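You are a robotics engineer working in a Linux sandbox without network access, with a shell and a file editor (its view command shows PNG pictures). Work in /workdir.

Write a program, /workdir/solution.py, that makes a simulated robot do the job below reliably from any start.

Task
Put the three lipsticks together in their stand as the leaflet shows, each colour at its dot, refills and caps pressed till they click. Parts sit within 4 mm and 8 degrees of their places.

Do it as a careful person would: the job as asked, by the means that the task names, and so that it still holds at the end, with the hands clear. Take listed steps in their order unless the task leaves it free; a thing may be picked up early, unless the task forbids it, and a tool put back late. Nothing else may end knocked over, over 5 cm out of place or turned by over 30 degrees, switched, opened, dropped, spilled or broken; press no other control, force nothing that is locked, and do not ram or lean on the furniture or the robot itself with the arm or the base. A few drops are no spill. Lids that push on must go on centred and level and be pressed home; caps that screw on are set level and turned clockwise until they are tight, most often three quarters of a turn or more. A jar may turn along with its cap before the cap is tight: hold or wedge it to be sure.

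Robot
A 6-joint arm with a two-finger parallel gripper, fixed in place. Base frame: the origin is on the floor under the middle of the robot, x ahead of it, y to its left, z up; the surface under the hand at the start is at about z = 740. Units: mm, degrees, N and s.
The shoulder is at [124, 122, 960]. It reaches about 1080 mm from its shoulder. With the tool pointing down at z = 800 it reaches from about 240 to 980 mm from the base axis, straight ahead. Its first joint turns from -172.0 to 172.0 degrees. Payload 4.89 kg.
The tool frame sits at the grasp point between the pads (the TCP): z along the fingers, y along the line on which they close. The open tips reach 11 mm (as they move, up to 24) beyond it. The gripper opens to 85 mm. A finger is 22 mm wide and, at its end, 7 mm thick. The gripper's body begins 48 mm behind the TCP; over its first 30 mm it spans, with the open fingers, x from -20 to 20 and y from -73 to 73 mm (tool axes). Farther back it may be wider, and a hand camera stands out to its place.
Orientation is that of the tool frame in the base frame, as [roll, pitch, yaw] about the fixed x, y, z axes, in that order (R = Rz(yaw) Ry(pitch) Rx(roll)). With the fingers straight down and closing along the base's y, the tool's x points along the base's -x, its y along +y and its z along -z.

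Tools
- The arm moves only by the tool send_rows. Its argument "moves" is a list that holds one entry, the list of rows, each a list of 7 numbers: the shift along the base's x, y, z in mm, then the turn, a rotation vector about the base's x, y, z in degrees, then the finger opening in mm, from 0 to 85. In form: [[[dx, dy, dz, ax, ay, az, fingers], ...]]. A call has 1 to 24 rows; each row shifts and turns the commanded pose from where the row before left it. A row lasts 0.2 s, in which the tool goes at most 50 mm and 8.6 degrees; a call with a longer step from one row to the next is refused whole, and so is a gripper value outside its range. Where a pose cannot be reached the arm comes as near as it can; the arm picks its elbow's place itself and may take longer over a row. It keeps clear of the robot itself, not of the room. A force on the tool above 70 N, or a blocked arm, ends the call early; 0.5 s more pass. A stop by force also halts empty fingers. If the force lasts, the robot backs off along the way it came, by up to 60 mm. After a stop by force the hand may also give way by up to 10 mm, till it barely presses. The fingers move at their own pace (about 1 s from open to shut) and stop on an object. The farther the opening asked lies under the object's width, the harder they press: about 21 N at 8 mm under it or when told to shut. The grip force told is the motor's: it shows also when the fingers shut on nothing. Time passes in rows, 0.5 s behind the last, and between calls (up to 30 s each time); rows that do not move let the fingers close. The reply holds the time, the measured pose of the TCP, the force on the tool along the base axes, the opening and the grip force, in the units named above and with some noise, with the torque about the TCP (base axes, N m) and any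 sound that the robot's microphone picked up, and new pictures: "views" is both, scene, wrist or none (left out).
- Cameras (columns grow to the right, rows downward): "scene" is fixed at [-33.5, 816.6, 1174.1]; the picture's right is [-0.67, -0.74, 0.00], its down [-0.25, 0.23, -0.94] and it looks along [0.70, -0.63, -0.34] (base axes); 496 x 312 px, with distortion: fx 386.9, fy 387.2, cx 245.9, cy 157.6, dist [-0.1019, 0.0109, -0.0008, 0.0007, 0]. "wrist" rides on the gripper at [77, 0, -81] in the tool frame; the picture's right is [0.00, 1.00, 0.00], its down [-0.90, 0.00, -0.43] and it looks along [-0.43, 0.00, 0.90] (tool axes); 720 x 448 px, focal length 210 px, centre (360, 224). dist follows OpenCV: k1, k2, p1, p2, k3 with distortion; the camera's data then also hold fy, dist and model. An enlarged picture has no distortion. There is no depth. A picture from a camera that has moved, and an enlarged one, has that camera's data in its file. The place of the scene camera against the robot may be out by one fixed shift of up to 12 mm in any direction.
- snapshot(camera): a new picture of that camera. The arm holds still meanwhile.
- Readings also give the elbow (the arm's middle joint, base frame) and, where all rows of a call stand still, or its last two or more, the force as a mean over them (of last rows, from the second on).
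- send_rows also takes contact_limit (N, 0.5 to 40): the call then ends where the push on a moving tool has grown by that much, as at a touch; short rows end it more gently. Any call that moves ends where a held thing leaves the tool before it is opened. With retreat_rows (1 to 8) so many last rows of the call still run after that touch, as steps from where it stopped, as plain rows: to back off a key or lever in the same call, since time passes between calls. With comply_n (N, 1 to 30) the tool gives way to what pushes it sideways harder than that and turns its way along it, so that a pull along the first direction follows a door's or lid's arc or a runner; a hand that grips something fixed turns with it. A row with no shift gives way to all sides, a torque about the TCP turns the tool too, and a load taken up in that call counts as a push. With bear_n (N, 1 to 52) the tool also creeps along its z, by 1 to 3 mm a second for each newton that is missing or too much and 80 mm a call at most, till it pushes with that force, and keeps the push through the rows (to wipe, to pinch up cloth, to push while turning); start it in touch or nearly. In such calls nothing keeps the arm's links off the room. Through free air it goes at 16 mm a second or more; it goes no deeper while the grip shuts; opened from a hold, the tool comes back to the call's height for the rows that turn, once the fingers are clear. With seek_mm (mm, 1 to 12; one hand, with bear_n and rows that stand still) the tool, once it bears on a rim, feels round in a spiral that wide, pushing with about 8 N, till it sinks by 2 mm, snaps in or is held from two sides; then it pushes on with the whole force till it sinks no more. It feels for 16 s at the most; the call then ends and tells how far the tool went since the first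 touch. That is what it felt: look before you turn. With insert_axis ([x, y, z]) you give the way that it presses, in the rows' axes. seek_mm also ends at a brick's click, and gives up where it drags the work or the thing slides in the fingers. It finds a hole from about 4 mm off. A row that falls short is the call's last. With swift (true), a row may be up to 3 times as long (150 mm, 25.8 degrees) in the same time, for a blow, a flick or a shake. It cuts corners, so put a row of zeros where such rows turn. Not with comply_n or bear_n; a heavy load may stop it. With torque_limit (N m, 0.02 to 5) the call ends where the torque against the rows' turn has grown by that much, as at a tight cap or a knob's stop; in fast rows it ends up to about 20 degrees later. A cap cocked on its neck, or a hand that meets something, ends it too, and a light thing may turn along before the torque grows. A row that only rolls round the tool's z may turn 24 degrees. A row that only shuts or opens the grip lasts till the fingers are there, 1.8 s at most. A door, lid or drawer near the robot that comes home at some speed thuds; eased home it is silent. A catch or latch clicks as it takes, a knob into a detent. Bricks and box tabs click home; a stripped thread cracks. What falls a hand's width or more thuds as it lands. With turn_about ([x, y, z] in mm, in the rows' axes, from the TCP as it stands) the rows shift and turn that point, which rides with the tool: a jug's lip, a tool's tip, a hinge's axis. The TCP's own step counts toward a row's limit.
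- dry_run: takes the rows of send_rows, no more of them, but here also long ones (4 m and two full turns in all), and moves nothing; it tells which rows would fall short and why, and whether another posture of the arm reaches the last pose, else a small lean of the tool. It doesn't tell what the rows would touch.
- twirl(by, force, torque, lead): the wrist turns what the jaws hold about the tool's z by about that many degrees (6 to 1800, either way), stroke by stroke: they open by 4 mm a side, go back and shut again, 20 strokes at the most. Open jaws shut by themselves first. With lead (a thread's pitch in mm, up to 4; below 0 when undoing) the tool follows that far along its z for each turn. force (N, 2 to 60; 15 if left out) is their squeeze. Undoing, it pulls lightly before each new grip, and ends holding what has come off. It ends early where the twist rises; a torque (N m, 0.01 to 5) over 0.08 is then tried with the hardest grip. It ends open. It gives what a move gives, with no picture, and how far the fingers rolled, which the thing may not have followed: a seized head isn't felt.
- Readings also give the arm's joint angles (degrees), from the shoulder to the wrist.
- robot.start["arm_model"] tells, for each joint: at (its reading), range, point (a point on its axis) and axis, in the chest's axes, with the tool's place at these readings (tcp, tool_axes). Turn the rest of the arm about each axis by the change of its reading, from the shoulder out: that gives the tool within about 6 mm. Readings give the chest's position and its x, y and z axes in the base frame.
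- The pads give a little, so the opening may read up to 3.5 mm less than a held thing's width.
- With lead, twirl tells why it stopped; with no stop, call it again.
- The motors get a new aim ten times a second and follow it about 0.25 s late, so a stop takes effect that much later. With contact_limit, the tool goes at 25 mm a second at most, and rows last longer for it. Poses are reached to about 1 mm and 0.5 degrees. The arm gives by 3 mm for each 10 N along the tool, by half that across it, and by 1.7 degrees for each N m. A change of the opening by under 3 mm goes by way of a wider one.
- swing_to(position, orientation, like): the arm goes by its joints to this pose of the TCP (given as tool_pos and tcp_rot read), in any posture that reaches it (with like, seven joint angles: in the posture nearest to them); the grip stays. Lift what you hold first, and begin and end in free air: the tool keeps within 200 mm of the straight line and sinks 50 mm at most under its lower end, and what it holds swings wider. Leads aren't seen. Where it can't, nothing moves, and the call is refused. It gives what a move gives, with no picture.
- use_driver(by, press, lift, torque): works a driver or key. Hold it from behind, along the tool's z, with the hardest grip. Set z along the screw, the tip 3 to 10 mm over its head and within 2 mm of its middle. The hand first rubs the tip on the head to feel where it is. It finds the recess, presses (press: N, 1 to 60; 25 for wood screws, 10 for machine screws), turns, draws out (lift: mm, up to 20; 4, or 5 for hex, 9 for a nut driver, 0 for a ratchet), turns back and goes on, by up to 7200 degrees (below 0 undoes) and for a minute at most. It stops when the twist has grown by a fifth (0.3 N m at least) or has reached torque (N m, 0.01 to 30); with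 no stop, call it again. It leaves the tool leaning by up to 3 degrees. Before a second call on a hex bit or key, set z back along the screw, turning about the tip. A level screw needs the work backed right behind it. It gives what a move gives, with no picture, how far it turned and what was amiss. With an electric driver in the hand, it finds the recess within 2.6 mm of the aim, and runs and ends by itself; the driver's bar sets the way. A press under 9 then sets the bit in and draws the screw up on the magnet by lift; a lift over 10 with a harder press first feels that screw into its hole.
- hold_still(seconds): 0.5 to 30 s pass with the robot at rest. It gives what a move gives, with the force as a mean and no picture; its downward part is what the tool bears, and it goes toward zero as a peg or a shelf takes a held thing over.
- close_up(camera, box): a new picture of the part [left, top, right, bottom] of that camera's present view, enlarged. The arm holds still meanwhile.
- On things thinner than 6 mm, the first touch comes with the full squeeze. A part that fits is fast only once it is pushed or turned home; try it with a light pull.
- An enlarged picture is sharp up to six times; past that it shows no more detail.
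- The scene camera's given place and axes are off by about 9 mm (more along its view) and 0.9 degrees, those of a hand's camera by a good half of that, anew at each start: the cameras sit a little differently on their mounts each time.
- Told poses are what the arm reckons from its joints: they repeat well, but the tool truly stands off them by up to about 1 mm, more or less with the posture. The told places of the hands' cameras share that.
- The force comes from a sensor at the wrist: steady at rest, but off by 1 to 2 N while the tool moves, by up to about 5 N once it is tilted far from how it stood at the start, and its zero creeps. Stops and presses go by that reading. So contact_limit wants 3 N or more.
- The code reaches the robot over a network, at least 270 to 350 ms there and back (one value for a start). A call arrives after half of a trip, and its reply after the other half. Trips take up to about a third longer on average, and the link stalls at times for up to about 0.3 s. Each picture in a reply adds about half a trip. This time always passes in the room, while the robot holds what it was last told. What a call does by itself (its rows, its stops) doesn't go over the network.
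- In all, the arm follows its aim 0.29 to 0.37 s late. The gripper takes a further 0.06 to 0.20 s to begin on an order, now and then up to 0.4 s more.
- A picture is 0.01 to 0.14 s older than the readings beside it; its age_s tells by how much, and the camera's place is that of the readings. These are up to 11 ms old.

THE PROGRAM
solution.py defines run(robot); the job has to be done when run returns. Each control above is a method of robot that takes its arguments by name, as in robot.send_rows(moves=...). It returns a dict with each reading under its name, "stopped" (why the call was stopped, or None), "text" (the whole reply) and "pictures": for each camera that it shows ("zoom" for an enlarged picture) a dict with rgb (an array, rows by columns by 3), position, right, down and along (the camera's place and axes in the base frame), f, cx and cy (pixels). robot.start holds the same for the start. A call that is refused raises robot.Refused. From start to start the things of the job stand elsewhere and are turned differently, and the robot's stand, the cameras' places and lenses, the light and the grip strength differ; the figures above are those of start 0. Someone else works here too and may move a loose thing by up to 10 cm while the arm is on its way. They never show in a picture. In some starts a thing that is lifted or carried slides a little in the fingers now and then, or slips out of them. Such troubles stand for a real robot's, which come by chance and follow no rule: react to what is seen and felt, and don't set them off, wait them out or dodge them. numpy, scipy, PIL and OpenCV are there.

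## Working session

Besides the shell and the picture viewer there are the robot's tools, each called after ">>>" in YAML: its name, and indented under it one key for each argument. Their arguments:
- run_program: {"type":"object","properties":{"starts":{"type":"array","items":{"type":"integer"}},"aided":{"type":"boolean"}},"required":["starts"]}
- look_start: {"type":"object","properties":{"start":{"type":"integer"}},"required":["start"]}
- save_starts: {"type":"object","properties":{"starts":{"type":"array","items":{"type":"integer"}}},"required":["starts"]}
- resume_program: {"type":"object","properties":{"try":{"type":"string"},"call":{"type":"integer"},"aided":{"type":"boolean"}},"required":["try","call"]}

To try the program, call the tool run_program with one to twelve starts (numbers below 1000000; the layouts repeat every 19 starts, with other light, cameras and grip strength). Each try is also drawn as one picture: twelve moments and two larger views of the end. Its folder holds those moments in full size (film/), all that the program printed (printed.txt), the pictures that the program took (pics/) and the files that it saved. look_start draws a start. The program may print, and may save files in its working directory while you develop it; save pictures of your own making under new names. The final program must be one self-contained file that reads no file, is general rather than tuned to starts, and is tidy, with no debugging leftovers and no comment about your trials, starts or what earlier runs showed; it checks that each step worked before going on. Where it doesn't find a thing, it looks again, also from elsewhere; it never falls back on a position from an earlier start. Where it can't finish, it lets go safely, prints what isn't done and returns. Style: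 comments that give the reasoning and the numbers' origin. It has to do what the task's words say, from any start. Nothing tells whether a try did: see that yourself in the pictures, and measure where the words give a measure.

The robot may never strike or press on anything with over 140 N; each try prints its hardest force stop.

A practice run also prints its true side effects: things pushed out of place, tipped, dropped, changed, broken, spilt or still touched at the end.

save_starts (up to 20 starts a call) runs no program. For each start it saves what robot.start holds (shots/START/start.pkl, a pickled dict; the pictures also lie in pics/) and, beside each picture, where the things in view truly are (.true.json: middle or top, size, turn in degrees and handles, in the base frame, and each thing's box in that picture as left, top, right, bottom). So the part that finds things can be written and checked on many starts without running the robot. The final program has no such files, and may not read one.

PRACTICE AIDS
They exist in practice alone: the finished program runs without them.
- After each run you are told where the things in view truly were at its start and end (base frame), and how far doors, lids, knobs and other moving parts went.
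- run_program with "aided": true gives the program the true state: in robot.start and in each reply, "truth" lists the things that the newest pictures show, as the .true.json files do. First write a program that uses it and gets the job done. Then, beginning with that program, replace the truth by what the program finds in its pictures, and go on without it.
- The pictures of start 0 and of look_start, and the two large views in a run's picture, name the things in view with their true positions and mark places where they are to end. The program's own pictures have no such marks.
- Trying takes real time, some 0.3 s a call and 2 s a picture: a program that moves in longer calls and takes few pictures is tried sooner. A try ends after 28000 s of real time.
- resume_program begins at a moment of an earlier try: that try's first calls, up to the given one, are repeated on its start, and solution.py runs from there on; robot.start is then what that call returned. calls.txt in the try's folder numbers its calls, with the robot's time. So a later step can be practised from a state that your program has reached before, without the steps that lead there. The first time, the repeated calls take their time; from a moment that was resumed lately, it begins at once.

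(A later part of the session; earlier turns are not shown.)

>>> run_program:
  starts: [40,43,44,45,46,47]
  aided: true

```text
start 40: the program ran to its end; ended at 326 s after 202 calls; force stops 0; side effects: none; picture: runs/021_start40/film.png
truly, at the start (base frame, mm): lipstick stand middle [387.0, 640.0, 752.0], turned -42.0 degrees; red lipstick case middle [554.0, 777.0, 758.0], turned 134.0 degrees; orange lipstick case middle [396.0, 495.0, 758.0], turned 40.0 degrees; purple lipstick case middle [532.0, 514.0, 758.0], turned 127.0 degrees; red refill middle [110.0, 676.0, 777.0], turned -176.0 degrees; clear cap middle [167.0, 507.0, 762.0], turned 123.0 degrees; orange refill middle [170.0, 680.0, 777.0], turned -176.0 degrees; clear cap middle [255.0, 565.0, 762.0], turned 68.0 degrees; purple refill middle [50.0, 671.0, 777.0], turned -176.0 degrees; clear cap middle [737.0, 746.0, 762.0], turned -177.0 degrees
truly, at the end (base frame, mm): lipstick stand middle [388.0, 640.0, 752.0], turned -42.0 degrees; red lipstick case middle [350.0, 680.0, 766.0], turned 173.0 degrees; orange lipstick case middle [391.0, 644.0, 766.0], turned 73.0 degrees; purple lipstick case middle [432.0, 607.0, 766.0], turned 138.0 degrees; red refill middle [350.0, 680.0, 789.0], turned -164.0 degrees; clear cap middle [391.0, 644.0, 807.0], turned 138.0 degrees; orange refill middle [391.0, 644.0, 789.0], turned -119.0 degrees; clear cap middle [350.0, 680.0, 807.0], turned 94.0 degrees; purple refill middle [432.0, 607.0, 789.0], turned -133.0 degrees; clear cap middle [432.0, 607.0, 807.0], turned -166.0 degrees; lipstick leaflet middle [259.0, 870.0, 873.0], turned 6.0 degrees; refill tray middle [113.0, 636.0, 751.0], turned 4.0 degrees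; lipstick case tray middle [598.0, 642.0, 745.0], turned 1.0 degrees

start 43: the program ran to its end; ended at 25 s after 17 calls; force stops 0; side effects: none; picture: runs/021_start43/film.png
truly, at the start (base frame, mm): lipstick stand middle [667.0, 345.0, 752.0], turned -104.0 degrees; red lipstick case middle [551.0, 382.0, 758.0], turned -52.0 degrees; orange lipstick case middle [758.0, 391.0, 758.0], turned -53.0 degrees; purple lipstick case middle [779.0, 76.0, 758.0], turned 150.0 degrees; red refill middle [703.0, 560.0, 777.0], turned 91.0 degrees; clear cap middle [531.0, 615.0, 762.0], turned -158.0 degrees; orange refill middle [704.0, 500.0, 777.0], turned 91.0 degrees; clear cap middle [650.0, 482.0, 766.0], turned 88.0 degrees; purple refill middle [702.0, 620.0, 777.0], turned 91.0 degrees; clear cap middle [640.0, 60.0, 766.0], turned 82.0 degrees
truly, at the end (base frame, mm): lipstick stand middle [667.0, 345.0, 752.0], turned -104.0 degrees; red lipstick case middle [551.0, 382.0, 758.0], turned -52.0 degrees; orange lipstick case middle [758.0, 391.0, 758.0], turned -53.0 degrees; purple lipstick case middle [779.0, 76.0, 758.0], turned 150.0 degrees; red refill middle [703.0, 560.0, 777.0], turned 91.0 degrees; clear cap middle [531.0, 615.0, 762.0], turned -158.0 degrees; orange refill middle [704.0, 500.0, 777.0], turned 91.0 degrees; clear cap middle [650.0, 482.0, 766.0], turned 88.0 degrees; purple refill middle [702.0, 620.0, 777.0], turned 91.0 degrees; clear cap middle [640.0, 60.0, 766.0], turned 82.0 degrees
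Not finished, as the leaflet, and with it the place of work, was not found.  Not in the stand: case (purple), case (orange), case (red), refill (purple), refill (orange), refill (red), cap (purple), cap (orange), cap (red).

start 44: the program ran to its end; ended at 223 s after 109 calls; force stops 0; side effects: none; picture: runs/021_start44/film.png
truly, at the start (base frame, mm): lipstick stand middle [469.0, 520.0, 752.0], turned -103.0 degrees; red lipstick case middle [857.0, 593.0, 758.0], turned -155.0 degrees; orange lipstick case middle [327.0, 528.0, 758.0], turned -37.0 degrees; purple lipstick case middle [755.0, 621.0, 762.0], turned -5.0 degrees; red refill middle [143.0, 637.0, 777.0], turned 178.0 degrees; clear cap middle [108.0, 591.0, 766.0], turned -111.0 degrees; orange refill middle [203.0, 634.0, 777.0], turned 178.0 degrees; clear cap middle [275.0, 487.0, 762.0], turned -109.0 degrees; purple refill middle [83.0, 639.0, 777.0], turned 178.0 degrees; clear cap middle [591.0, 720.0, 762.0], turned 95.0 degrees
truly, at the end (base frame, mm): lipstick stand middle [469.0, 520.0, 752.0], turned -103.0 degrees; red lipstick case middle [857.0, 593.0, 758.0], turned -155.0 degrees; orange lipstick case middle [327.0, 528.0, 758.0], turned -37.0 degrees; purple lipstick case middle [467.0, 470.0, 774.0], turned -19.0 degrees; red refill middle [143.0, 637.0, 777.0], turned 178.0 degrees; clear cap middle [108.0, 591.0, 766.0], turned -111.0 degrees; orange refill middle [203.0, 634.0, 777.0], turned 178.0 degrees; clear cap middle [275.0, 487.0, 762.0], turned -109.0 degrees; purple refill middle [83.0, 639.0, 777.0], turned 178.0 degrees; clear cap middle [591.0, 720.0, 762.0], turned 95.0 degrees; refill tray middle [142.0, 597.0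, 751.0], turned -2.0 degrees; lipstick leaflet middle [334.0, 826.0, 873.0], turned -4.0 degrees
The case for the purple lipstick: the arm was stopped: the held thing left the tool.
Not finished, as the purple case was not found.  Not in the stand: case (purple), case (orange), case (red), refill (purple), refill (orange), refill (red), cap (purple), cap (orange), cap (red).

start 45: the program ran to its end; ended at 327 s after 166 calls; force stops 0; side effects: none; picture: runs/021_start45/film.png
truly, at the start (base frame, mm): lipstick stand middle [499.0, -340.0, 752.0], turned 170.0 degrees; red lipstick case middle [638.0, -268.0, 758.0], turned -36.0 degrees; orange lipstick case middle [650.0, -386.0, 758.0], turned -167.0 degrees; purple lipstick case middle [714.0, -355.0, 758.0], turned -64.0 degrees; red refill middle [677.0, -73.0, 777.0], turned 95.0 degrees; clear cap middle [633.0, -57.0, 766.0], turned 180.0 degrees; orange refill middle [682.0, -133.0, 777.0], turned 95.0 degrees; clear cap middle [459.0, -88.0, 762.0], turned 157.0 degrees; purple refill middle [672.0, -13.0, 777.0], turned 95.0 degrees; clear cap middle [665.0, -526.0, 766.0], turned -34.0 degrees; lipstick case tray middle [577.0, -573.0, 745.0], turned -112.0 degrees
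truly, at the end (base frame, mm): lipstick stand middle [499.0, -340.0, 752.0], turned 170.0 degrees; red lipstick case middle [638.0, -268.0, 758.0], turned -36.0 degrees; orange lipstick case middle [553.0, -346.0, 773.0], turned -172.0 degrees; purple lipstick case middle [444.0, -335.0, 766.0], turned -67.0 degrees; red refill middle [677.0, -73.0, 777.0], turned 95.0 degrees; clear cap middle [633.0, -57.0, 766.0], turned 180.0 degrees; orange refill middle [682.0, -133.0, 777.0], turned 95.0 degrees; clear cap middle [459.0, -88.0, 762.0], turned 157.0 degrees; purple refill middle [672.0, -13.0, 777.0], turned 95.0 degrees; clear cap middle [665.0, -526.0, 766.0], turned -34.0 degrees; refill tray middle [637.0, -76.0, 751.0], turned -85.0 degrees; lipstick leaflet middle [851.0, -284.0, 873.0], turned -90.0 degrees
The case for the purple lipstick: the arm was stopped: the held thing left the tool.
The case for the orange lipstick: the arm was stopped: the held thing left the tool.
Not finished, as the orange case was not found.  Not in the stand: case (orange), case (red), refill (purple), refill (orange), refill (red), cap (purple), cap (orange), cap (red).

start 46: the program ran to its end; ended at 30 s after 17 calls; force stops 0; side effects: none; picture: runs/021_start46/film.png
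truly, at the start (base frame, mm): lipstick stand middle [552.0, 337.0, 752.0], turned 177.0 degrees; red lipstick case middle [597.0, -28.0, 762.0], turned -140.0 degrees; orange lipstick case middle [700.0, 228.0, 758.0], turned -11.0 degrees; purple lipstick case middle [586.0, 115.0, 762.0], turned 0.0 degrees; red refill middle [665.0, 524.0, 777.0], turned 100.0 degrees; clear cap middle [491.0, 543.0, 762.0], turned -101.0 degrees; orange refill middle [676.0, 465.0, 777.0], turned 100.0 degrees; clear cap middle [471.0, 452.0, 762.0], turned 84.0 degrees; purple refill middle [654.0, 583.0, 777.0], turned 100.0 degrees; clear cap middle [719.0, -24.0, 762.0], turned -145.0 degrees
truly, at the end (base frame, mm): lipstick stand middle [552.0, 337.0, 752.0], turned 177.0 degrees; red lipstick case middle [597.0, -28.0, 762.0], turned -140.0 degrees; orange lipstick case middle [700.0, 228.0, 758.0], turned -11.0 degrees; purple lipstick case middle [586.0, 115.0, 762.0], turned 0.0 degrees; red refill middle [665.0, 524.0, 777.0], turned 100.0 degrees; clear cap middle [491.0, 543.0, 762.0], turned -101.0 degrees; orange refill middle [676.0, 465.0, 777.0], turned 100.0 degrees; clear cap middle [471.0, 452.0, 762.0], turned 84.0 degrees; purple refill middle [654.0, 583.0, 777.0], turned 100.0 degrees; clear cap middle [719.0, -24.0, 762.0], turned -145.0 degrees
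Not finished, as the leaflet, and with it the place of work, was not found.  Not in the stand: case (purple), case (orange), case (red), refill (purple), refill (orange), refill (red), cap (purple), cap (orange), cap (red).

start 47: the program ran to its end; ended at 602 s after 295 calls; force stops 0; side effects: none; picture: runs/021_start47/film.png
truly, at the start (base frame, mm): lipstick stand middle [586.0, 219.0, 752.0], turned 83.0 degrees; red lipstick case middle [654.0, -130.0, 758.0], turned -177.0 degrees; orange lipstick case middle [490.0, 216.0, 758.0], turned -117.0 degrees; purple lipstick case middle [611.0, 52.0, 762.0], turned 67.0 degrees; red refill middle [635.0, 470.0, 777.0], turned 89.0 degrees; clear cap middle [587.0, 494.0, 766.0], turned -164.0 degrees; orange refill middle [634.0, 410.0, 777.0], turned 89.0 degrees; clear cap middle [537.0, 351.0, 762.0], turned 142.0 degrees; purple refill middle [636.0, 530.0, 777.0], turned 89.0 degrees; clear cap middle [663.0, 178.0, 762.0], turned -144.0 degrees; lipstick case tray middle [605.0, 5.0, 745.0], turned -91.0 degrees; lipstick leaflet middle [832.0, 231.0, 873.0], turned -83.0 degrees; refill tray middle [595.0, 470.0, 751.0], turned -91.0 degrees
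truly, at the end (base frame, mm): lipstick stand middle [586.0, 219.0, 752.0], turned 83.0 degrees; red lipstick case middle [575.0, 165.0, 766.0], turned -132.0 degrees; orange lipstick case middle [582.0, 219.0, 766.0], turned -107.0 degrees; purple lipstick case middle [588.0, 274.0, 766.0], turned 102.0 degrees; red refill middle [635.0, 470.0, 777.0], turned 89.0 degrees; clear cap middle [554.0, 498.0, 755.0], turned -99.0 degrees; orange refill middle [634.0, 410.0, 777.0], turned 89.0 degrees; clear cap middle [537.0, 351.0, 762.0], turned 142.0 degrees; purple refill middle [592.0, 527.0, 752.0], turned -138.0 degrees; clear cap middle [663.0, 178.0, 762.0], turned -144.0 degrees; refill tray middle [595.0, 470.0, 751.0], turned -91.0 degrees; lipstick leaflet middle [832.0, 231.0, 873.0], turned -83.0 degrees
The refill for the purple lipstick: the arm was stopped: the held thing left the tool.
The refill for the purple lipstick: the fingers met something on their way down.
The refill for the purple lipstick: the fingers met something on their way down.
The refill for the purple lipstick: the fingers met something on their way down.
The refill for the purple lipstick: the fingers met something on their way down.
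The refill for the purple lipstick: the fingers met something on their way down.
The refill for the purple lipstick: the fingers met something on their way down.
The refill for the purple lipstick: the fingers met something on their way down.
The refill for the purple lipstick: the fingers met something on their way down.
The refill for the purple lipstick: the fingers met something on their way down.
The refill for the purple lipstick: the fingers met something on their way down.
The refill for the purple lipstick: the fingers met something on their way down.
Not finished, as the refill for the purple lipstick did not go in.  Not in the stand: refill (purple), refill (orange), refill (red), cap (purple), cap (orange), cap (red).
```

```bash
cd /workdir; ls; wc -l src/*.py devtail.py dev.py; cat build.sh; cat src/a_head.py src/b_view.py src/c_leaf.py
```

```text
D.pkl
build.sh
cal0.py
cal1.py
calib.pkl
data.py
dev.py
devtail.py
exp1.py
exp2.py
flip.py
lg.sh
meas.py
mk.py
mont.py
pics
runs
sheet.py
shots
slides.py
sol.py
solution.py
spots.py
src
src_v2
start0
t.py
t2.py
tl.py
v
x006.npy
  158 src/a_head.py
  148 src/b_view.py
   67 src/c_leaf.py
  129 src/d_stand.py
  186 src/e_parts.py
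  190 src/f_arm.py
  294 src/g_table.py
  298 src/h_job.py
   58 devtail.py
   41 dev.py
 1569 total
#!/bin/bash
cd /workdir; cat src/[a-z]_*.py devtail.py > sol.py; echo "DROP = ${1:-0}; PHASES = [${2:-1,2,2,2,3,4}]" >> sol.py; cp sol.py solution.py; python3 -c "import sol"
"""Puts three lipsticks together in their stand: cases, then refills, then caps.

Every thing is found by matching a model of its outline and its colours to pictures of the
hand camera.  Each part is looked at again just before it is gripped and just before it goes in,
and each step is checked by feel and by sight.  Units are mm, degrees and N.
"""
import contextlib
import itertools
from dataclasses import dataclass, field, replace

import cv2
import numpy as np
from scipy import ndimage
from scipy.optimize import least_squares
from scipy.spatial.transform import Rotation

# ---------------------------------------------------------------------------------------------
# The things.  Their sizes were measured on enlarged pictures of the product.
# ---------------------------------------------------------------------------------------------
TABLE = 740.0
FLOORS = (TABLE, TABLE + 4)          # a part stands on the table or on a tray's floor
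RACK_DEPTH = 18.0                    # the rack hides that much of a refill
STAND_TOP = TABLE + 24
STAND_HALF = (90.0, 35.0)
DOT_RADIUS, DOT_PITCH = 7.0, 55.0
DOT_Y, HOLE_Y = -22.0, 4.4           # the two rows, across the stand from its middle
LEAFLET_HALF, LEAFLET_SLOPE = 213.0, 310.0
LEAFLET_RISE = np.array([0.52, 0.0, 0.854])  # up its face: it leans back by 31 degrees
COLOURS = ('purple', 'orange', 'red')        # as the leaflet lists them
PAINTS = COLOURS + ('gold', 'grey', 'wood', 'black')
UP = np.array([0.0, 0.0, 1.0])

# Bounds on the match scores, about half of what the true things score.
GOOD_LEAFLET, GOOD_DOT, GOOD_PART = 0.3, 0.4, 0.2
SURE_PART = 0.28                     # stricter, where a part may just as well be missing

# The arm and the hand, from the robot's data.
ARM_AXIS = np.array([60.0, 0.0])     # of the first joint
SHOULDER_Z = 960.0
TIP = 23.0                           # the finger tips beyond the TCP, at 20 to 40 mm of opening
FINGER = 11.0                        # half a finger's width
WIDE, READY, SHUT = 85.0, 40.0, 0.0  # openings: to look, round a part (9 mm a side), to grip
TRAVEL_Z = 900.0                     # a held part passes 14 mm over a capped lipstick
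TURNING_LEANS = (35.0, -55.0)        # a quarter turn apart; past 35 the camera meets the table
SURVEY_Z = 1050.0                    # the finger tips pass 20 mm over the leaflet


@dataclass(frozen=True)
class Shape:
    """A turned part.  Heights count from its foot; the paint 'own' is the part's colour."""
    height: float
    radius: float
    walls: tuple      # (from, to, radius): straight flanks
    rings: tuple      # (height, radius): rims and changes of colour, seen on the near side
    ends: tuple       # (height, radius) of the foot's and the top's rim, seen all round
    bore: tuple       # (height, radius) of an opening in the top, if there is one
    coat: tuple       # (height, radius, paint) on the flank
    lid: tuple        # (height, radius, paint) on the top face
    band: float       # a height that is gold, while as far from the other end it is not
    tips: float       # where the finger tips take it: clear of what it is pushed into
    seat: float       # z of its foot when it is home
    mouth: float      # z at which its foot meets the stand or the part below it


SHAPES = {
    'case': Shape(36, 11, walls=((2, 34, 11),), rings=((1.1, 11), (30.75, 11), (34.45, 11)),
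                  ends=((1.1, 11), (34.9, 11)), bore=((35.1, 8.2),),
                  coat=((4, 11, 'own'), (13, 11, 'own'), (20, 11, 'own'), (27, 11, 'own')),
                  lid=((36, 9.5, 'own'),), band=32.6, tips=23, seat=TABLE + 8, mouth=STAND_TOP),
    'refill': Shape(66, 7.85, walls=((1, 47, 7.85), (50, 60, 5.9)),
                    rings=((0.4, 7.85), (25.8, 7.85), (48, 6)), ends=((0.4, 7.85), (64.4, 3)),
                    bore=(), coat=((22, 8, 'black'), (32, 8, 'gold'), (42, 8, 'gold'),
                                   (54, 6, 'own'), (60, 5.5, 'own')),
                    lid=((64, 2.5, 'own'),), band=44, tips=33, seat=TABLE + 16, mouth=TABLE + 44),
    'cap': Shape(45, 11, walls=((1, 43, 11),), rings=((0.3, 11), (5.8, 11), (41.55, 11)),
                 ends=((0.3, 11), (43.8, 11)), bore=(),
                 coat=((3, 11, 'gold'), (16, 11, 'grey'), (24, 11, 'grey'), (32, 11, 'grey')),
                 lid=((45, 6.5, 'gold'),), band=4.7, tips=24, seat=TABLE + 44.5, mouth=TABLE + 82),
}
STEPS = list(itertools.product(SHAPES, COLOURS))     # as on the leaflet: cases, refills, caps


@dataclass(eq=False)
class Part:
    kind: str
    colour: str                      # 'clear' for a cap; '' to match it by its edges alone
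    foot: np.ndarray                 # the middle of the end that belongs at the bottom
    axis: np.ndarray = field(default_factory=UP.copy)
    sunk: float = 0.0                # how much of it, from the foot, is hidden in what it stands in
    score: float = 0.0

    @property
    def shape(self):
        return SHAPES[self.kind]

    @property
    def middle(self):
        return self.foot + self.axis * self.shape.height / 2

    @property
    def upright(self):
        return self.axis[2] > 0.7

    @property
    def lying(self):
        return abs(self.axis[2]) < 0.7

    @property
    def floor(self):
        """The z of what it rests on."""
        return self.middle[2] - (self.shape.radius if self.lying else self.shape.height / 2)

    def moved(self, shift, rot=np.eye(3)):
        return replace(self, foot=shift + rot @ self.foot, axis=rot @ self.axis)

    def reversed(self):
        return replace(self, foot=self.foot + self.axis * self.shape.height, axis=-self.axis)


def unit(v):
    return v / np.maximum(np.linalg.norm(v, axis=-1, keepdims=True), 1e-9)


def ramp(x, start, end):
    """0 at start and 1 at end, level beyond them."""
    return np.clip((x - start) / (end - start), 0, 1)


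def turn(yaw):
    """The matrix, or the matrices, of a turn about z."""
    return Rotation.from_rotvec(np.multiply.outer(yaw, UP), degrees=True).as_matrix()


def grid(*ranges):
    return np.stack(np.meshgrid(*ranges, indexing='ij'), -1).reshape(-1, len(ranges))


def at_height(xy, z):
    xy = np.asarray(xy, float)[..., :2]
    return np.concatenate([xy, np.broadcast_to(z, xy.shape[:-1])[..., None]], -1)


def wrap(angle):
    return (angle + 180) % 360 - 180


def heading(v):
    return np.degrees(np.arctan2(v[..., 1], v[..., 0]))


def bearing(point):
    """The direction of a point from the arm's first joint."""
    return heading(point[..., :2] - ARM_AXIS)


def apart(a, b):
    """The level distance between points."""
    return np.linalg.norm(a[..., :2] - b[..., :2], axis=-1)


# ---------------------------------------------------------------------------------------------
# Pictures, and how well a model matches them
# ---------------------------------------------------------------------------------------------
def camera_axes(picture):
    """The picture's right, down and along as the columns of a true rotation."""
    u, _, vt = np.linalg.svd(np.array([picture[k] for k in ('right', 'down', 'along')], float).T)
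    return u @ vt


def tints(rgb):
    """log(red / green) and log(green / blue): they do not change with the exposure."""
    log = np.log(cv2.GaussianBlur(rgb.astype(np.float32), (0, 0), 0.8) + 6)
    return log[..., :2] - log[..., 1:]


def white_from_table(rgb):
    """A camera's colour cast, roughly: the table is the largest yellowish thing in view."""
    tint = tints(rgb)[rgb.max(2) > 45]
    if len(tint) == 0:
        return np.zeros(2)
    yellowest = tint[tint[:, 1] > np.percentile(tint[:, 1], 85) - 0.1]
    return np.median(yellowest, 0) - (0.12, 0.26)    # the wood's tint against white marble


class View:
    """A picture without distortion, its camera, and where in it the fingers hide nothing."""

    def __init__(self, picture, white, mount_error=np.zeros(6), clear=None):
        self.rgb = np.asarray(picture['rgb'])
        self.told = np.array(picture['position'], float), camera_axes(picture)
        self.f = float(picture['f'])
        self.centre = np.array([picture['cx'], picture['cy']]) - 0.5   # pixels count from corners
        self.clear = np.ones(self.rgb.shape[:2], np.float32) if clear is None else clear
        self.correct(mount_error)
        self.rate_paints(white)
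        self._edges = {}

    def correct(self, mount_error):
        """Takes the camera to be off its told place by a shift and a turn, in its own axes."""
        eye, axes = self.told
        self.eye = eye + axes @ mount_error[:3]
        self.axes = axes @ Rotation.from_rotvec(mount_error[3:], degrees=True).as_matrix()

    def rate_paints(self, white):
        """Rates each pixel from 0 to 1 for each of PAINTS; the bounds lie between measured tints."""
        a, b = np.moveaxis(tints(self.rgb) - np.float32(white), 2, 0)
        hue, chroma = np.degrees(np.arctan2(b, a)), np.hypot(a, b)

        def hues(low, high):
            return ramp(hue, low - 5, low + 5) * ramp(hue, high + 5, high - 5)

        # Wood has the hue of gold but a chroma near 0.25; nothing else here is red or purple.
        tinted, vivid = ramp(chroma, 0.2, 0.35), ramp(chroma, 0.38, 0.55)
        yellow = ramp(0.42 * a + 0.9 * b, 0.09, 0.18)
        light = self.rgb.max(2) / max(np.percentile(self.rgb.max(2), 80), 1)
        maps = {'purple': tinted * hues(-95, -17), 'red': tinted * hues(-17, 28),
                'orange': vivid * hues(28, 61), 'gold': vivid * hues(61, 100),
                'grey': (1 - yellow) * ramp(chroma, 0.4, 0.28),
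                'wood': yellow * ramp(chroma, 0.65, 0.5) * hues(45, 90),
                'black': ramp(light, 0.45, 0.25) * (1 - vivid)}
        self.paints = np.stack([maps[paint] for paint in PAINTS], -1).astype(np.float32)

    def project(self, points):
        q = (points - self.eye) @ self.axes
        return q[..., :2] / np.maximum(q[..., 2:], 1e-3) * self.f + self.centre

    def rays(self, pixels):
        return at_height((pixels - self.centre) / self.f, 1.0) @ self.axes.T

    def ground(self, pixels, z):
        """Where the pixels' rays meet the height z."""
        ray = self.rays(pixels)
        return self.eye + ray * (z - self.eye[2]) / ray[..., 2:]

    def scale(self, point):
        """Pixels for each mm at that point."""
        return self.f / max((point - self.eye) @ self.axes[:, 2], 30)

    def edges(self, blur):
        """Each pixel's edge direction (as a doubled angle), of length near 1 on any clear edge.

        Dividing by the contrast nearby makes faint edges, such as a clear cap's, count like
        strong ones, and keeps the peak on the edge's middle.
        """
        blur = 2 ** (np.round(2 * np.log2(np.clip(blur, 1.4, 11))) / 2)    # few sizes: each is kept
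        if blur not in self._edges:
            log = cv2.GaussianBlur(np.log(self.rgb.astype(np.float32) + 20), (0, 0), blur)
            log = 2 * log - log.mean(2, keepdims=True)    # colour counts twice against shading
            dy, dx = np.gradient(log * np.float32(blur), axis=(0, 1))
            xx, xy, yy = (dx * dx).mean(2), (dx * dy).mean(2), (dy * dy).mean(2)
            # 0.03 is above the grain of the wood and of the camera.
            norm = self.clear / (3 * cv2.GaussianBlur(xx + yy, (0, 0), 2 * blur) + 0.03 ** 2)
            self._edges[blur] = np.dstack([(yy - xx) * norm, -2 * xy * norm, self.clear])
        return self._edges[blur]

    def edge_match(self, points, tangents, blur):
        """For each point: how much of an edge runs along its tangent, and whether it is in view."""
        uv = self.project(points)
        du, dv = np.moveaxis(unit(self.project(points + 0.1 * tangents) - uv), -1, 0)
        uv = np.clip(uv, -9, 9999).astype(np.float32)
        seen = cv2.remap(self.edges(blur), uv[..., 0], uv[..., 1], cv2.INTER_LINEAR)
        return seen[..., 0] * (du * du - dv * dv) + seen[..., 1] * 2 * du * dv, seen[..., 2]

    def paint_match(self, points, paints):
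        """For each point: how well it shows its paint, and whether it is in view."""
        u, v = np.moveaxis(np.rint(np.clip(self.project(points), -9, 9999)).astype(int), -1, 0)
        rows, columns = self.clear.shape
        inside = (u >= 0) & (u < columns) & (v >= 0) & (v < rows)
        u, v = u * inside, v * inside
        seen = inside * self.clear[v, u]
        return self.paints[v, u, paints] * seen, seen


def mean_match(matches, least):
    """The weighted mean over (match, seen, weight) of several views, for each pose tried.

    A pose of which less than `least` of one whole view is seen loses in proportion.
    """
    total = sum((match * weight).sum(-1) for match, _, weight in matches)
    seen = sum((seen * weight).sum(-1) for _, seen, weight in matches)
    whole = np.max([np.broadcast_to(w, m.shape).sum(-1) for m, _, w in matches], 0)
    return total / np.maximum(seen, least * whole + 1e-6)


def climb(score, start, steps, levels):
    """Pattern search for the best score near start.  score(poses, size) is told the step's size."""
    pose = np.array(start, float)
    pattern = grid(*[(0, -s, s) if s else (0,) for s in steps])
    for level in range(levels):
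        size = 0.5 ** level
        for _ in range(6):
            values = score(pose + pattern * size, size)
            best = int(np.argmax(values))
            pose = pose + pattern[best] * size
            if best == 0:
                break
    return pose, float(values[best])


def peaks(poses, values, spacing, count):
    """The best poses that lie at least `spacing` from each other in x and y."""
    found, values = [], np.array(values, float)
    while len(found) < count and values.max() > -np.inf:
        found.append(poses[np.argmax(values)])
        values[apart(poses, found[-1]) < spacing] = -np.inf
    return found


# ---------------------------------------------------------------------------------------------
# The leaflet.  Its pose is the middle of its foot line and the yaw from its front to its back.
# ---------------------------------------------------------------------------------------------
def on_leaflet(across, up):
    across, up = np.broadcast_arrays(across, up)
    return np.multiply.outer(across, (0, 1, 0)) + np.multiply.outer(up, LEAFLET_RISE)


def placed(poses, points, z):
    """Points given in a thing's own axes, for each of its poses (x, y, yaw)."""
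    return at_height(poses, z)[:, None] + points @ turn(poses[:, 2]).transpose(0, 2, 1)


def leaflet_paint(views, poses):
    """Paper inside the outline and wood outside it; a wall has no wood at its sides."""
    along, up = np.linspace(-185, 185, 6), np.linspace(25, 125, 3)
    pairs = [(on_leaflet(along, 20), on_leaflet(along, 0) - (20, 0, 0))]
    pairs += [(on_leaflet(s * (LEAFLET_HALF - 20), up), on_leaflet(s * (LEAFLET_HALF + 20), up))
              for s in (-1, 1)]
    paper, wood = (placed(poses, np.vstack(p), TABLE) for p in zip(*pairs))
    total = 0
    for view in views:
        is_paper, seen = view.paint_match(paper, PAINTS.index('grey'))
        is_wood, seen_too = view.paint_match(wood, PAINTS.index('wood'))
        total += (is_paper * is_wood - 0.3 * seen * seen_too).mean(1)
    return total


def leaflet_edges(views, poses, blur):
    along, up = np.linspace(-200, 200, 24), np.linspace(10, LEAFLET_SLOPE - 10, 18)
    lines = [(on_leaflet(along, v), (0, 1, 0)) for v in (0, LEAFLET_SLOPE)]
    lines += [(on_leaflet(s * LEAFLET_HALF, up), LEAFLET_RISE) for s in (-1, 1)]
    own = np.vstack([line for line, _ in lines])
    points = placed(poses, own, TABLE)
    tangents = placed(poses, own + np.vstack([0 * p + t for p, t in lines]), TABLE) - points
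    middle = points[0].mean(0)
    return mean_match([(*v.edge_match(points, tangents, blur * v.scale(middle)), 1.0)
                       for v in views], 0.8)


def leaflet_print(views, pose):
    """How full of edges the face is, from 0 to 1: the drawings tell it from a plain wall."""
    face = on_leaflet(*grid(np.linspace(-180, 180, 40), np.linspace(30, 280, 28)).T)
    points = placed(pose[None], face, TABLE)
    matches = []
    for view in views:
        blur = 4 * view.scale(points[0].mean(0))
        level, seen = view.edge_match(points, turn(pose[2])[:, 1], blur)
        matches.append((np.abs(level), seen, 1.0))
    return float(ramp(mean_match(matches, 0.5)[0], 0.03, 0.12))


def find_leaflet(views):
    """The leaflet's likeliest pose anywhere in front of the arm, and how well its outline fits."""
    places = grid(np.arange(0, 1250, 25.0), np.arange(-1200, 1200, 25.0))
    places = places[np.abs(apart(places, ARM_AXIS) - 850) < 400]
    poses = [np.column_stack([places, bearing(places) + skew]) for skew in range(-60, 61, 6)]
    values = np.concatenate([leaflet_paint(views, p) for p in poses])
    fits = []
    for pose in peaks(np.vstack(poses), values, 40, 6):
        pose, fit = climb(lambda p, size: leaflet_edges(views, p, 12 * size)
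                          + 0.3 * leaflet_paint(views, p) / len(views), pose, (12, 12, 3), 4)
        fits.append((fit * leaflet_print(views, pose), pose))
    fit, pose = max(fits, key=lambda f: f[0])
    return pose, fit
```

```bash
cd /workdir; cat src/d_stand.py src/e_parts.py
```

```text
# ---------------------------------------------------------------------------------------------
# The stand.  Its pose is its middle and the yaw of its length; the dots lie on its -y side.
# ---------------------------------------------------------------------------------------------
def circle(radius, count):
    """Points and tangents of a level circle about the origin."""
    angle = np.linspace(0, 2 * np.pi, count, endpoint=False)
    out = at_height(np.column_stack([np.cos(angle), np.sin(angle)]), 0.0)
    return radius * out, np.cross(UP, out)


@dataclass
class Stand:
    pose: np.ndarray
    order: tuple          # the dots' colours along its x

    def place(self, colour, y):
        x = DOT_PITCH * (self.order.index(colour) - 1)
        return at_height(self.pose, STAND_TOP) + turn(self.pose[2]) @ (x, y, 0)

    def dot(self, colour):
        return self.place(colour, DOT_Y)

    def hole(self, colour):
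        return self.place(colour, HOLE_Y)


def dot_paint(views, colour, places):
    """The colour inside the dot and marble round it; a case or a lipstick has none round it."""
    centres = at_height(places, STAND_TOP)[:, None]
    inside = mean_match([(*v.paint_match(centres + circle(4, 5)[0], PAINTS.index(colour)), 1.0)
                         for v in views], 0.5)
    around = mean_match([(*v.paint_match(centres + circle(10.5, 8)[0], PAINTS.index('grey')), 1.0)
                         for v in views], 0.5)
    return inside * around


def dot_score(views, colour, places, blur):
    rim, tangents = circle(DOT_RADIUS, 48)
    points = at_height(places, STAND_TOP)[:, None] + rim
    edges = mean_match([(*v.edge_match(points, tangents, blur * v.scale(points[0, 0])), 1.0)
                        for v in views], 0.5)
    return edges * (0.3 + 0.7 * np.sqrt(dot_paint(views, colour, places)))


def find_dots(views, colour, places, count=1):
    """Up to `count` dots of this colour near the given places, each as (centre, score)."""
    found = []
    for place in peaks(places, dot_paint(views, colour, places), 10, count + 1):
        place, _ = climb(lambda p, size: dot_score(views, colour, p, max(2 * size, 0.5)),
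                         place[:2], (1.6, 1.6), 7)
        score = dot_score(views, colour, place[None], 1.0)[0]
        if score > GOOD_DOT and all(apart(place, other) > 5 for other, _ in found):
            found.append((at_height(place, STAND_TOP), score))
    return sorted(found, key=lambda f: -f[1])[:count]


def stand_outline(views, pose):
    """How well the edges of the top face and the rims of the holes fit."""
    (x, y), along = STAND_HALF, np.linspace(-0.9, 0.9, 12)[:, None]
    lines = [((0, s * y, 0) + along * (x, 0, 0), (1, 0, 0)) for s in (-1, 1)]
    lines += [((s * x, 0, 0) + along * (0, y, 0), (0, 1, 0)) for s in (-1, 1)]
    rim, round_it = circle(11.8, 16)
    lines += [(rim + (k * DOT_PITCH, HOLE_Y, 0), round_it) for k in (-1, 0, 1)]
    points = placed(pose[None], np.vstack([p for p, _ in lines]), STAND_TOP)
    tangents = np.vstack([0 * p + t for p, t in lines]) @ turn(pose[2]).T
    return mean_match([(*v.edge_match(points, tangents, 2 * v.scale(points[0, 0])), 1.0)
                       for v in views], 0.5)[0]


def find_stand(views, places):
    """The stand, from three dots in a row in any order; None if they are not seen."""
    dots = {colour: find_dots(views, colour, places, 3) for colour in COLOURS}
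    best, best_fit = None, 0.1
    for order in itertools.permutations(COLOURS):
        for (a, _), (b, _), (c, _) in itertools.product(*(dots[colour] for colour in order)):
            # 6 mm allow for the scale that a camera misplaced by 8 mm sees.
            if abs(np.linalg.norm(c - a) - 2 * DOT_PITCH) > 6 or np.linalg.norm(a + c - 2 * b) > 6:
                continue
            yaw = heading(c - a)
            pose = np.append(((a + b + c) / 3 - turn(yaw) @ (0, DOT_Y, 0))[:2], yaw)
            fit = stand_outline(views, pose)
            if fit > best_fit:
                best, best_fit = Stand(pose, order), fit
    return best


def square(centre, half, step):
    return centre[:2] + grid(*[np.arange(-half, half + step / 2, step)] * 2)


def dots_near(view, stand, reach):
    """The dots that this view shows within `reach` of where the stand has them, by colour."""
    found = {c: find_dots([view], c, square(stand.dot(c), reach, 2)) for c in COLOURS}
    return {c: dots[0][0] for c, dots in found.items()
            if dots and np.linalg.norm(dots[0][0] - stand.dot(c)) < 1.5 * reach}


def fit_stand(stand, dots):
    """The stand moved onto the dots seen.  With a single dot it keeps its yaw."""
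    def misses(pose):
        moved = Stand(pose, stand.order)
        return np.concatenate([(moved.dot(c) - dot)[:2] for c, dot in dots.items()]
                              + [0.1 * (pose[2:] - stand.pose[2])])
    return Stand(least_squares(misses, stand.pose, loss='soft_l1', f_scale=0.3).x, stand.order)


def fit_mount(views, stand):
    """The hand camera's true place on its mount, from the dots seen from several sides.

    Returns the camera's error (shift, turn), the stand, and the typical miss in mm.
    """
    seen = [(view, colour, view.project(dot))
            for view in views for colour, dot in dots_near(view, stand, 16).items()]

    def misses(x):
        moved = Stand(x[6:], stand.order)
        for view in views:
            view.correct(x[:6])
        on_dots = [(v.project(moved.dot(c)) - pixel) / v.scale(moved.dot(c)) for v, c, pixel in seen]
        # A dot is good to 0.15 mm; the mount is told to about 4 mm and half a degree.
        return np.concatenate([np.ravel(on_dots) / 0.15, x[:3] / 4, x[3:6] / 0.5])

    if len(seen) < 9:
        return None, stand, np.inf
    fit = least_squares(misses, np.append(np.zeros(6), stand.pose), loss='soft_l1')
    fit = least_squares(misses, fit.x, loss='cauchy', f_scale=2)
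    return fit.x[:6], Stand(fit.x[6:], stand.order), 0.15 * np.percentile(np.abs(fit.fun[:-6]), 75)


# ---------------------------------------------------------------------------------------------
# The parts: cases, refills and caps
# ---------------------------------------------------------------------------------------------
class Silhouette:
    """Where a turned part's edges and paints appear to one camera, for many poses at once."""

    def __init__(self, view, part, feet, axes):
        self.view, self.part = view, part
        self.feet, self.axes = feet[:, None], np.broadcast_to(axes, feet.shape)[:, None]
        to_eye = view.eye - self.feet
        self.eye_height = (to_eye * self.axes).sum(-1)
        aside = to_eye - self.eye_height[..., None] * self.axes
        self.eye_aside = np.maximum(np.linalg.norm(aside, axis=-1), 1e-6)
        self.front = unit(aside)
        self.side = np.cross(self.axes, self.front)
        # Seen from within 6 degrees of the axis the flank shows nothing, from 17 on all.
        self.flank = ramp((self.eye_aside - part.shape.radius) / np.linalg.norm(to_eye, axis=-1),
                          0.1, 0.3)
        self.top = 1.0 * (self.eye_height > part.shape.height)

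    def points(self, height, radius, angle):
        """Points at an angle round the axis from the camera's side, and the tangents round it."""
        cos, sin = np.cos(angle)[..., None], np.sin(angle)[..., None]
        along = self.feet + np.reshape(height, (-1, 1)) * self.axes
        return along + radius * (cos * self.front + sin * self.side), cos * self.side - sin * self.front

    def grazing(self, radius):
        return np.arccos(np.minimum(radius / self.eye_aside, 1))

    def edges(self, blur):
        shape, near, far = self.part.shape, np.linspace(-0.8, 0.8, 10), np.linspace(-1, 1, 18)
        lines = []
        for (low, high, radius), sign in itertools.product(shape.walls, (-1, 1)):
            heights = np.arange(max(low, self.part.sunk + 1), high, 2.5)
            points, _ = self.points(heights, radius, sign * self.grazing(radius))
            lines.append((points, np.broadcast_to(self.axes, points.shape), self.flank))
        for height, radius in shape.rings:
            if height >= self.part.sunk:
                lines.append((*self.points(height, radius, near * self.grazing(radius)), self.flank))
        for (height, radius), facing in zip(shape.ends, (1 - self.top, self.top)):
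            beyond = np.pi + far * 0.85 * (np.pi - self.grazing(radius))
            lines.append((*self.points(height, radius, beyond), facing * self.flank))
        all_round = far * 0.945 * np.pi
        lines.append((*self.points(shape.walls[0][1], shape.radius, all_round), 1 - self.flank))
        for height, radius in shape.bore:
            lines.append((*self.points(height, radius, all_round), self.top))
        points, tangents, weights = self.join(lines)
        blur *= self.view.scale(self.feet[0, 0] + self.axes[0, 0] * shape.height / 2)
        return (*self.view.edge_match(points, tangents, blur), weights)

    def paints(self):
        shape, spots = self.part.shape, []
        for rows, angles, weight in ((shape.coat, np.array([-0.7, 0, 0.7]), self.flank),
                                     (shape.lid, np.arange(8) * np.pi / 4, self.top)):
            for height, radius, paint in rows:
                if height > self.part.sunk:
                    points, _ = self.points(height, radius, angles)
                    index = PAINTS.index(self.part.colour if paint == 'own' else paint)
                    spots.append((points, np.full(points.shape[:2], index), weight))
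        points, paints, weights = self.join(spots)
        return (*self.view.paint_match(points, paints), weights, paints)

    def band(self):
        points, _ = self.points(self.part.shape.band, self.part.shape.radius, np.linspace(-0.7, 0.7, 7))
        return (*self.view.paint_match(points, PAINTS.index('gold')), self.flank)

    @staticmethod
    def join(pieces):
        return (np.concatenate([p for p, _, _ in pieces], 1),
                np.concatenate([q for _, q, _ in pieces], 1),
                np.concatenate([np.broadcast_to(w, p.shape[:2]) for p, _, w in pieces], 1))


def part_paint(shown):
    """Each of the part's paints must show; one that is out of sight counts as a fair match."""
    match, seen, weight, paint = (np.hstack(c) for c in zip(*(s.paints() for s in shown)))
    shares = [((match * weight * (paint == p)).sum(1) + 0.2)
              / ((seen * weight * (paint == p)).sum(1) + 0.5) for p in np.unique(paint[0])]
    return np.prod(shares, 0) ** (1 / len(shares)) * ramp(np.min(shares, 0), 0, 0.3) \
        * ramp((seen * weight).sum(1), 0, 5)


def part_score(views, part, feet, axes, blur):
    """About 0.5 for a true match."""
    shown = [Silhouette(v, part, feet, axes) for v in views]
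    edges = mean_match([s.edges(blur) for s in shown], 0.6)
    return edges * (0.1 + 0.9 * np.sqrt(part_paint(shown))) if part.colour else edges


def showing(views, point):
    """The views whose frame holds this point, or nearly."""
    return [v for v in views if np.all(np.abs(v.project(point) / v.rgb.shape[1::-1] - 0.5) < 0.55)]


def shift(direction, reach, stride=1.0):
    """A freedom of fit_part: along a direction, up to `reach` mm each way."""
    return np.append(stride * np.asarray(direction, float), np.zeros(3)), reach / stride


def swing(direction, reach):
    """A freedom of fit_part: the axis leans to that direction, up to `reach` degrees each way."""
    per_mm = 0.06       # about what moves the part's ends by 1 mm
    return np.append(np.zeros(3), per_mm * direction), np.radians(reach) / per_mm


def level_moves(part, reach):
    """The freedoms of a part on a level floor; one that lies can turn as well."""
    turning = [swing(np.cross(UP, part.axis), 2 * reach)] if part.lying else []
    return [shift((1, 0, 0), reach), shift((0, 1, 0), reach)] + turning


def fit_part(views, part, freedoms, step=0.6):
    """The part moved to where it matches best, with its score.

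    All poses within the freedoms are tried, `step` mm apart, since a part has many edges side by
    side that would trap a plain climb; the best is then refined.
    """
    views, moves = showing(views, part.middle), np.array([move for move, _ in freedoms])
    if not views:
        return replace(part, score=0.0)

    def pose(amounts):
        change = amounts @ moves
        axes = unit(part.axis + change[..., 3:])
        return part.middle + change[..., :3] - axes * part.shape.height / 2, axes

    def score(amounts, blur):
        return part_score(views, part, *pose(amounts), blur)

    tried = grid(*[step * np.arange(-(reach // step), reach // step + 1) for _, reach in freedoms])
    values = np.concatenate([score(some, 0.8 * step)
                             for some in np.array_split(tried, len(tried) // 2000 + 1)])
    best, _ = climb(lambda amounts, size: score(amounts, max(0.8 * step * size, 0.35)),
                    tried[np.argmax(values)], np.full(len(moves), step / 2), 4)
    foot, axis = pose(best)
    return replace(part, foot=foot, axis=axis, score=float(score(best[None], 0.5)[0]))


def fit_either_way(views, part, freedoms, step=0.6):
    """Like fit_part, but also end for end: the outlines are much alike, the gold band is not."""
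    def rating(fit):
        bands = [Silhouette(v, fit, fit.foot[None], fit.axis).band() for v in views]
        note('way', fit, mean_match(bands, 0.3)[0])
        return fit.score + 0.2 * mean_match(bands, 0.3)[0]
    return max((fit_part(views, way, freedoms, step) for way in (part, part.reversed())), key=rating)


def best_of(parts):
    return max(parts, key=lambda part: part.score)


def distinct(parts):
    """Best first, and of two that would be in each other only the better."""
    kept = []
    for part in sorted(parts, key=lambda p: -p.score):
        if all(np.linalg.norm(part.middle - k.middle) > 15 for k in kept):
            kept.append(part)
    return kept


def find_standing(views, part, places, count):
    """The best matches of such a part, upright or on its head, on one of the places."""
    feet = places + UP * part.shape.height * (not part.upright)
    paint = part_paint([Silhouette(v, part, feet, part.axis) for v in views])
    return [fit_part(views, replace(part, foot=foot), level_moves(part, 6) + [shift(UP, 2)], 2)
            for foot in peaks(feet, paint, 14, count)]


def find_lying(views, part, places, count):
    """The best matches of such a part that lies with its middle over one of the places."""
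    middles, half = places + UP * part.shape.radius, part.shape.height / 2
    # Only places that show the part's vivid paint nearby are worth trying in all directions:
    # a case or a refill has it at its middle, a cap at its ends.
    vivid = PAINTS.index(part.colour if part.kind == 'case' else 'gold')
    ring = circle(20 if part.kind == 'cap' else 4, 16)[0]
    shows = mean_match([(*v.paint_match(middles[:, None] + ring, vivid), 1.0) for v in views], 0.5)
    middles = middles[np.argsort(-shows)[:1200]]
    poses = np.hstack([np.tile(middles, (24, 1)), np.repeat(circle(1, 24)[0], len(middles), 0)])
    axes = poses[:, 3:]
    paint = part_paint([Silhouette(v, part, poses[:, :3] - half * axes, axes) for v in views])
    guesses = [replace(part, foot=pose[:3] - half * pose[3:], axis=pose[3:])
               for pose in peaks(poses, paint, 10, count)]
    return [fit_part(views, either, level_moves(guess, 8) + [shift(UP, 2)], 2)
            for guess in guesses for either in (guess, guess.reversed())]
```

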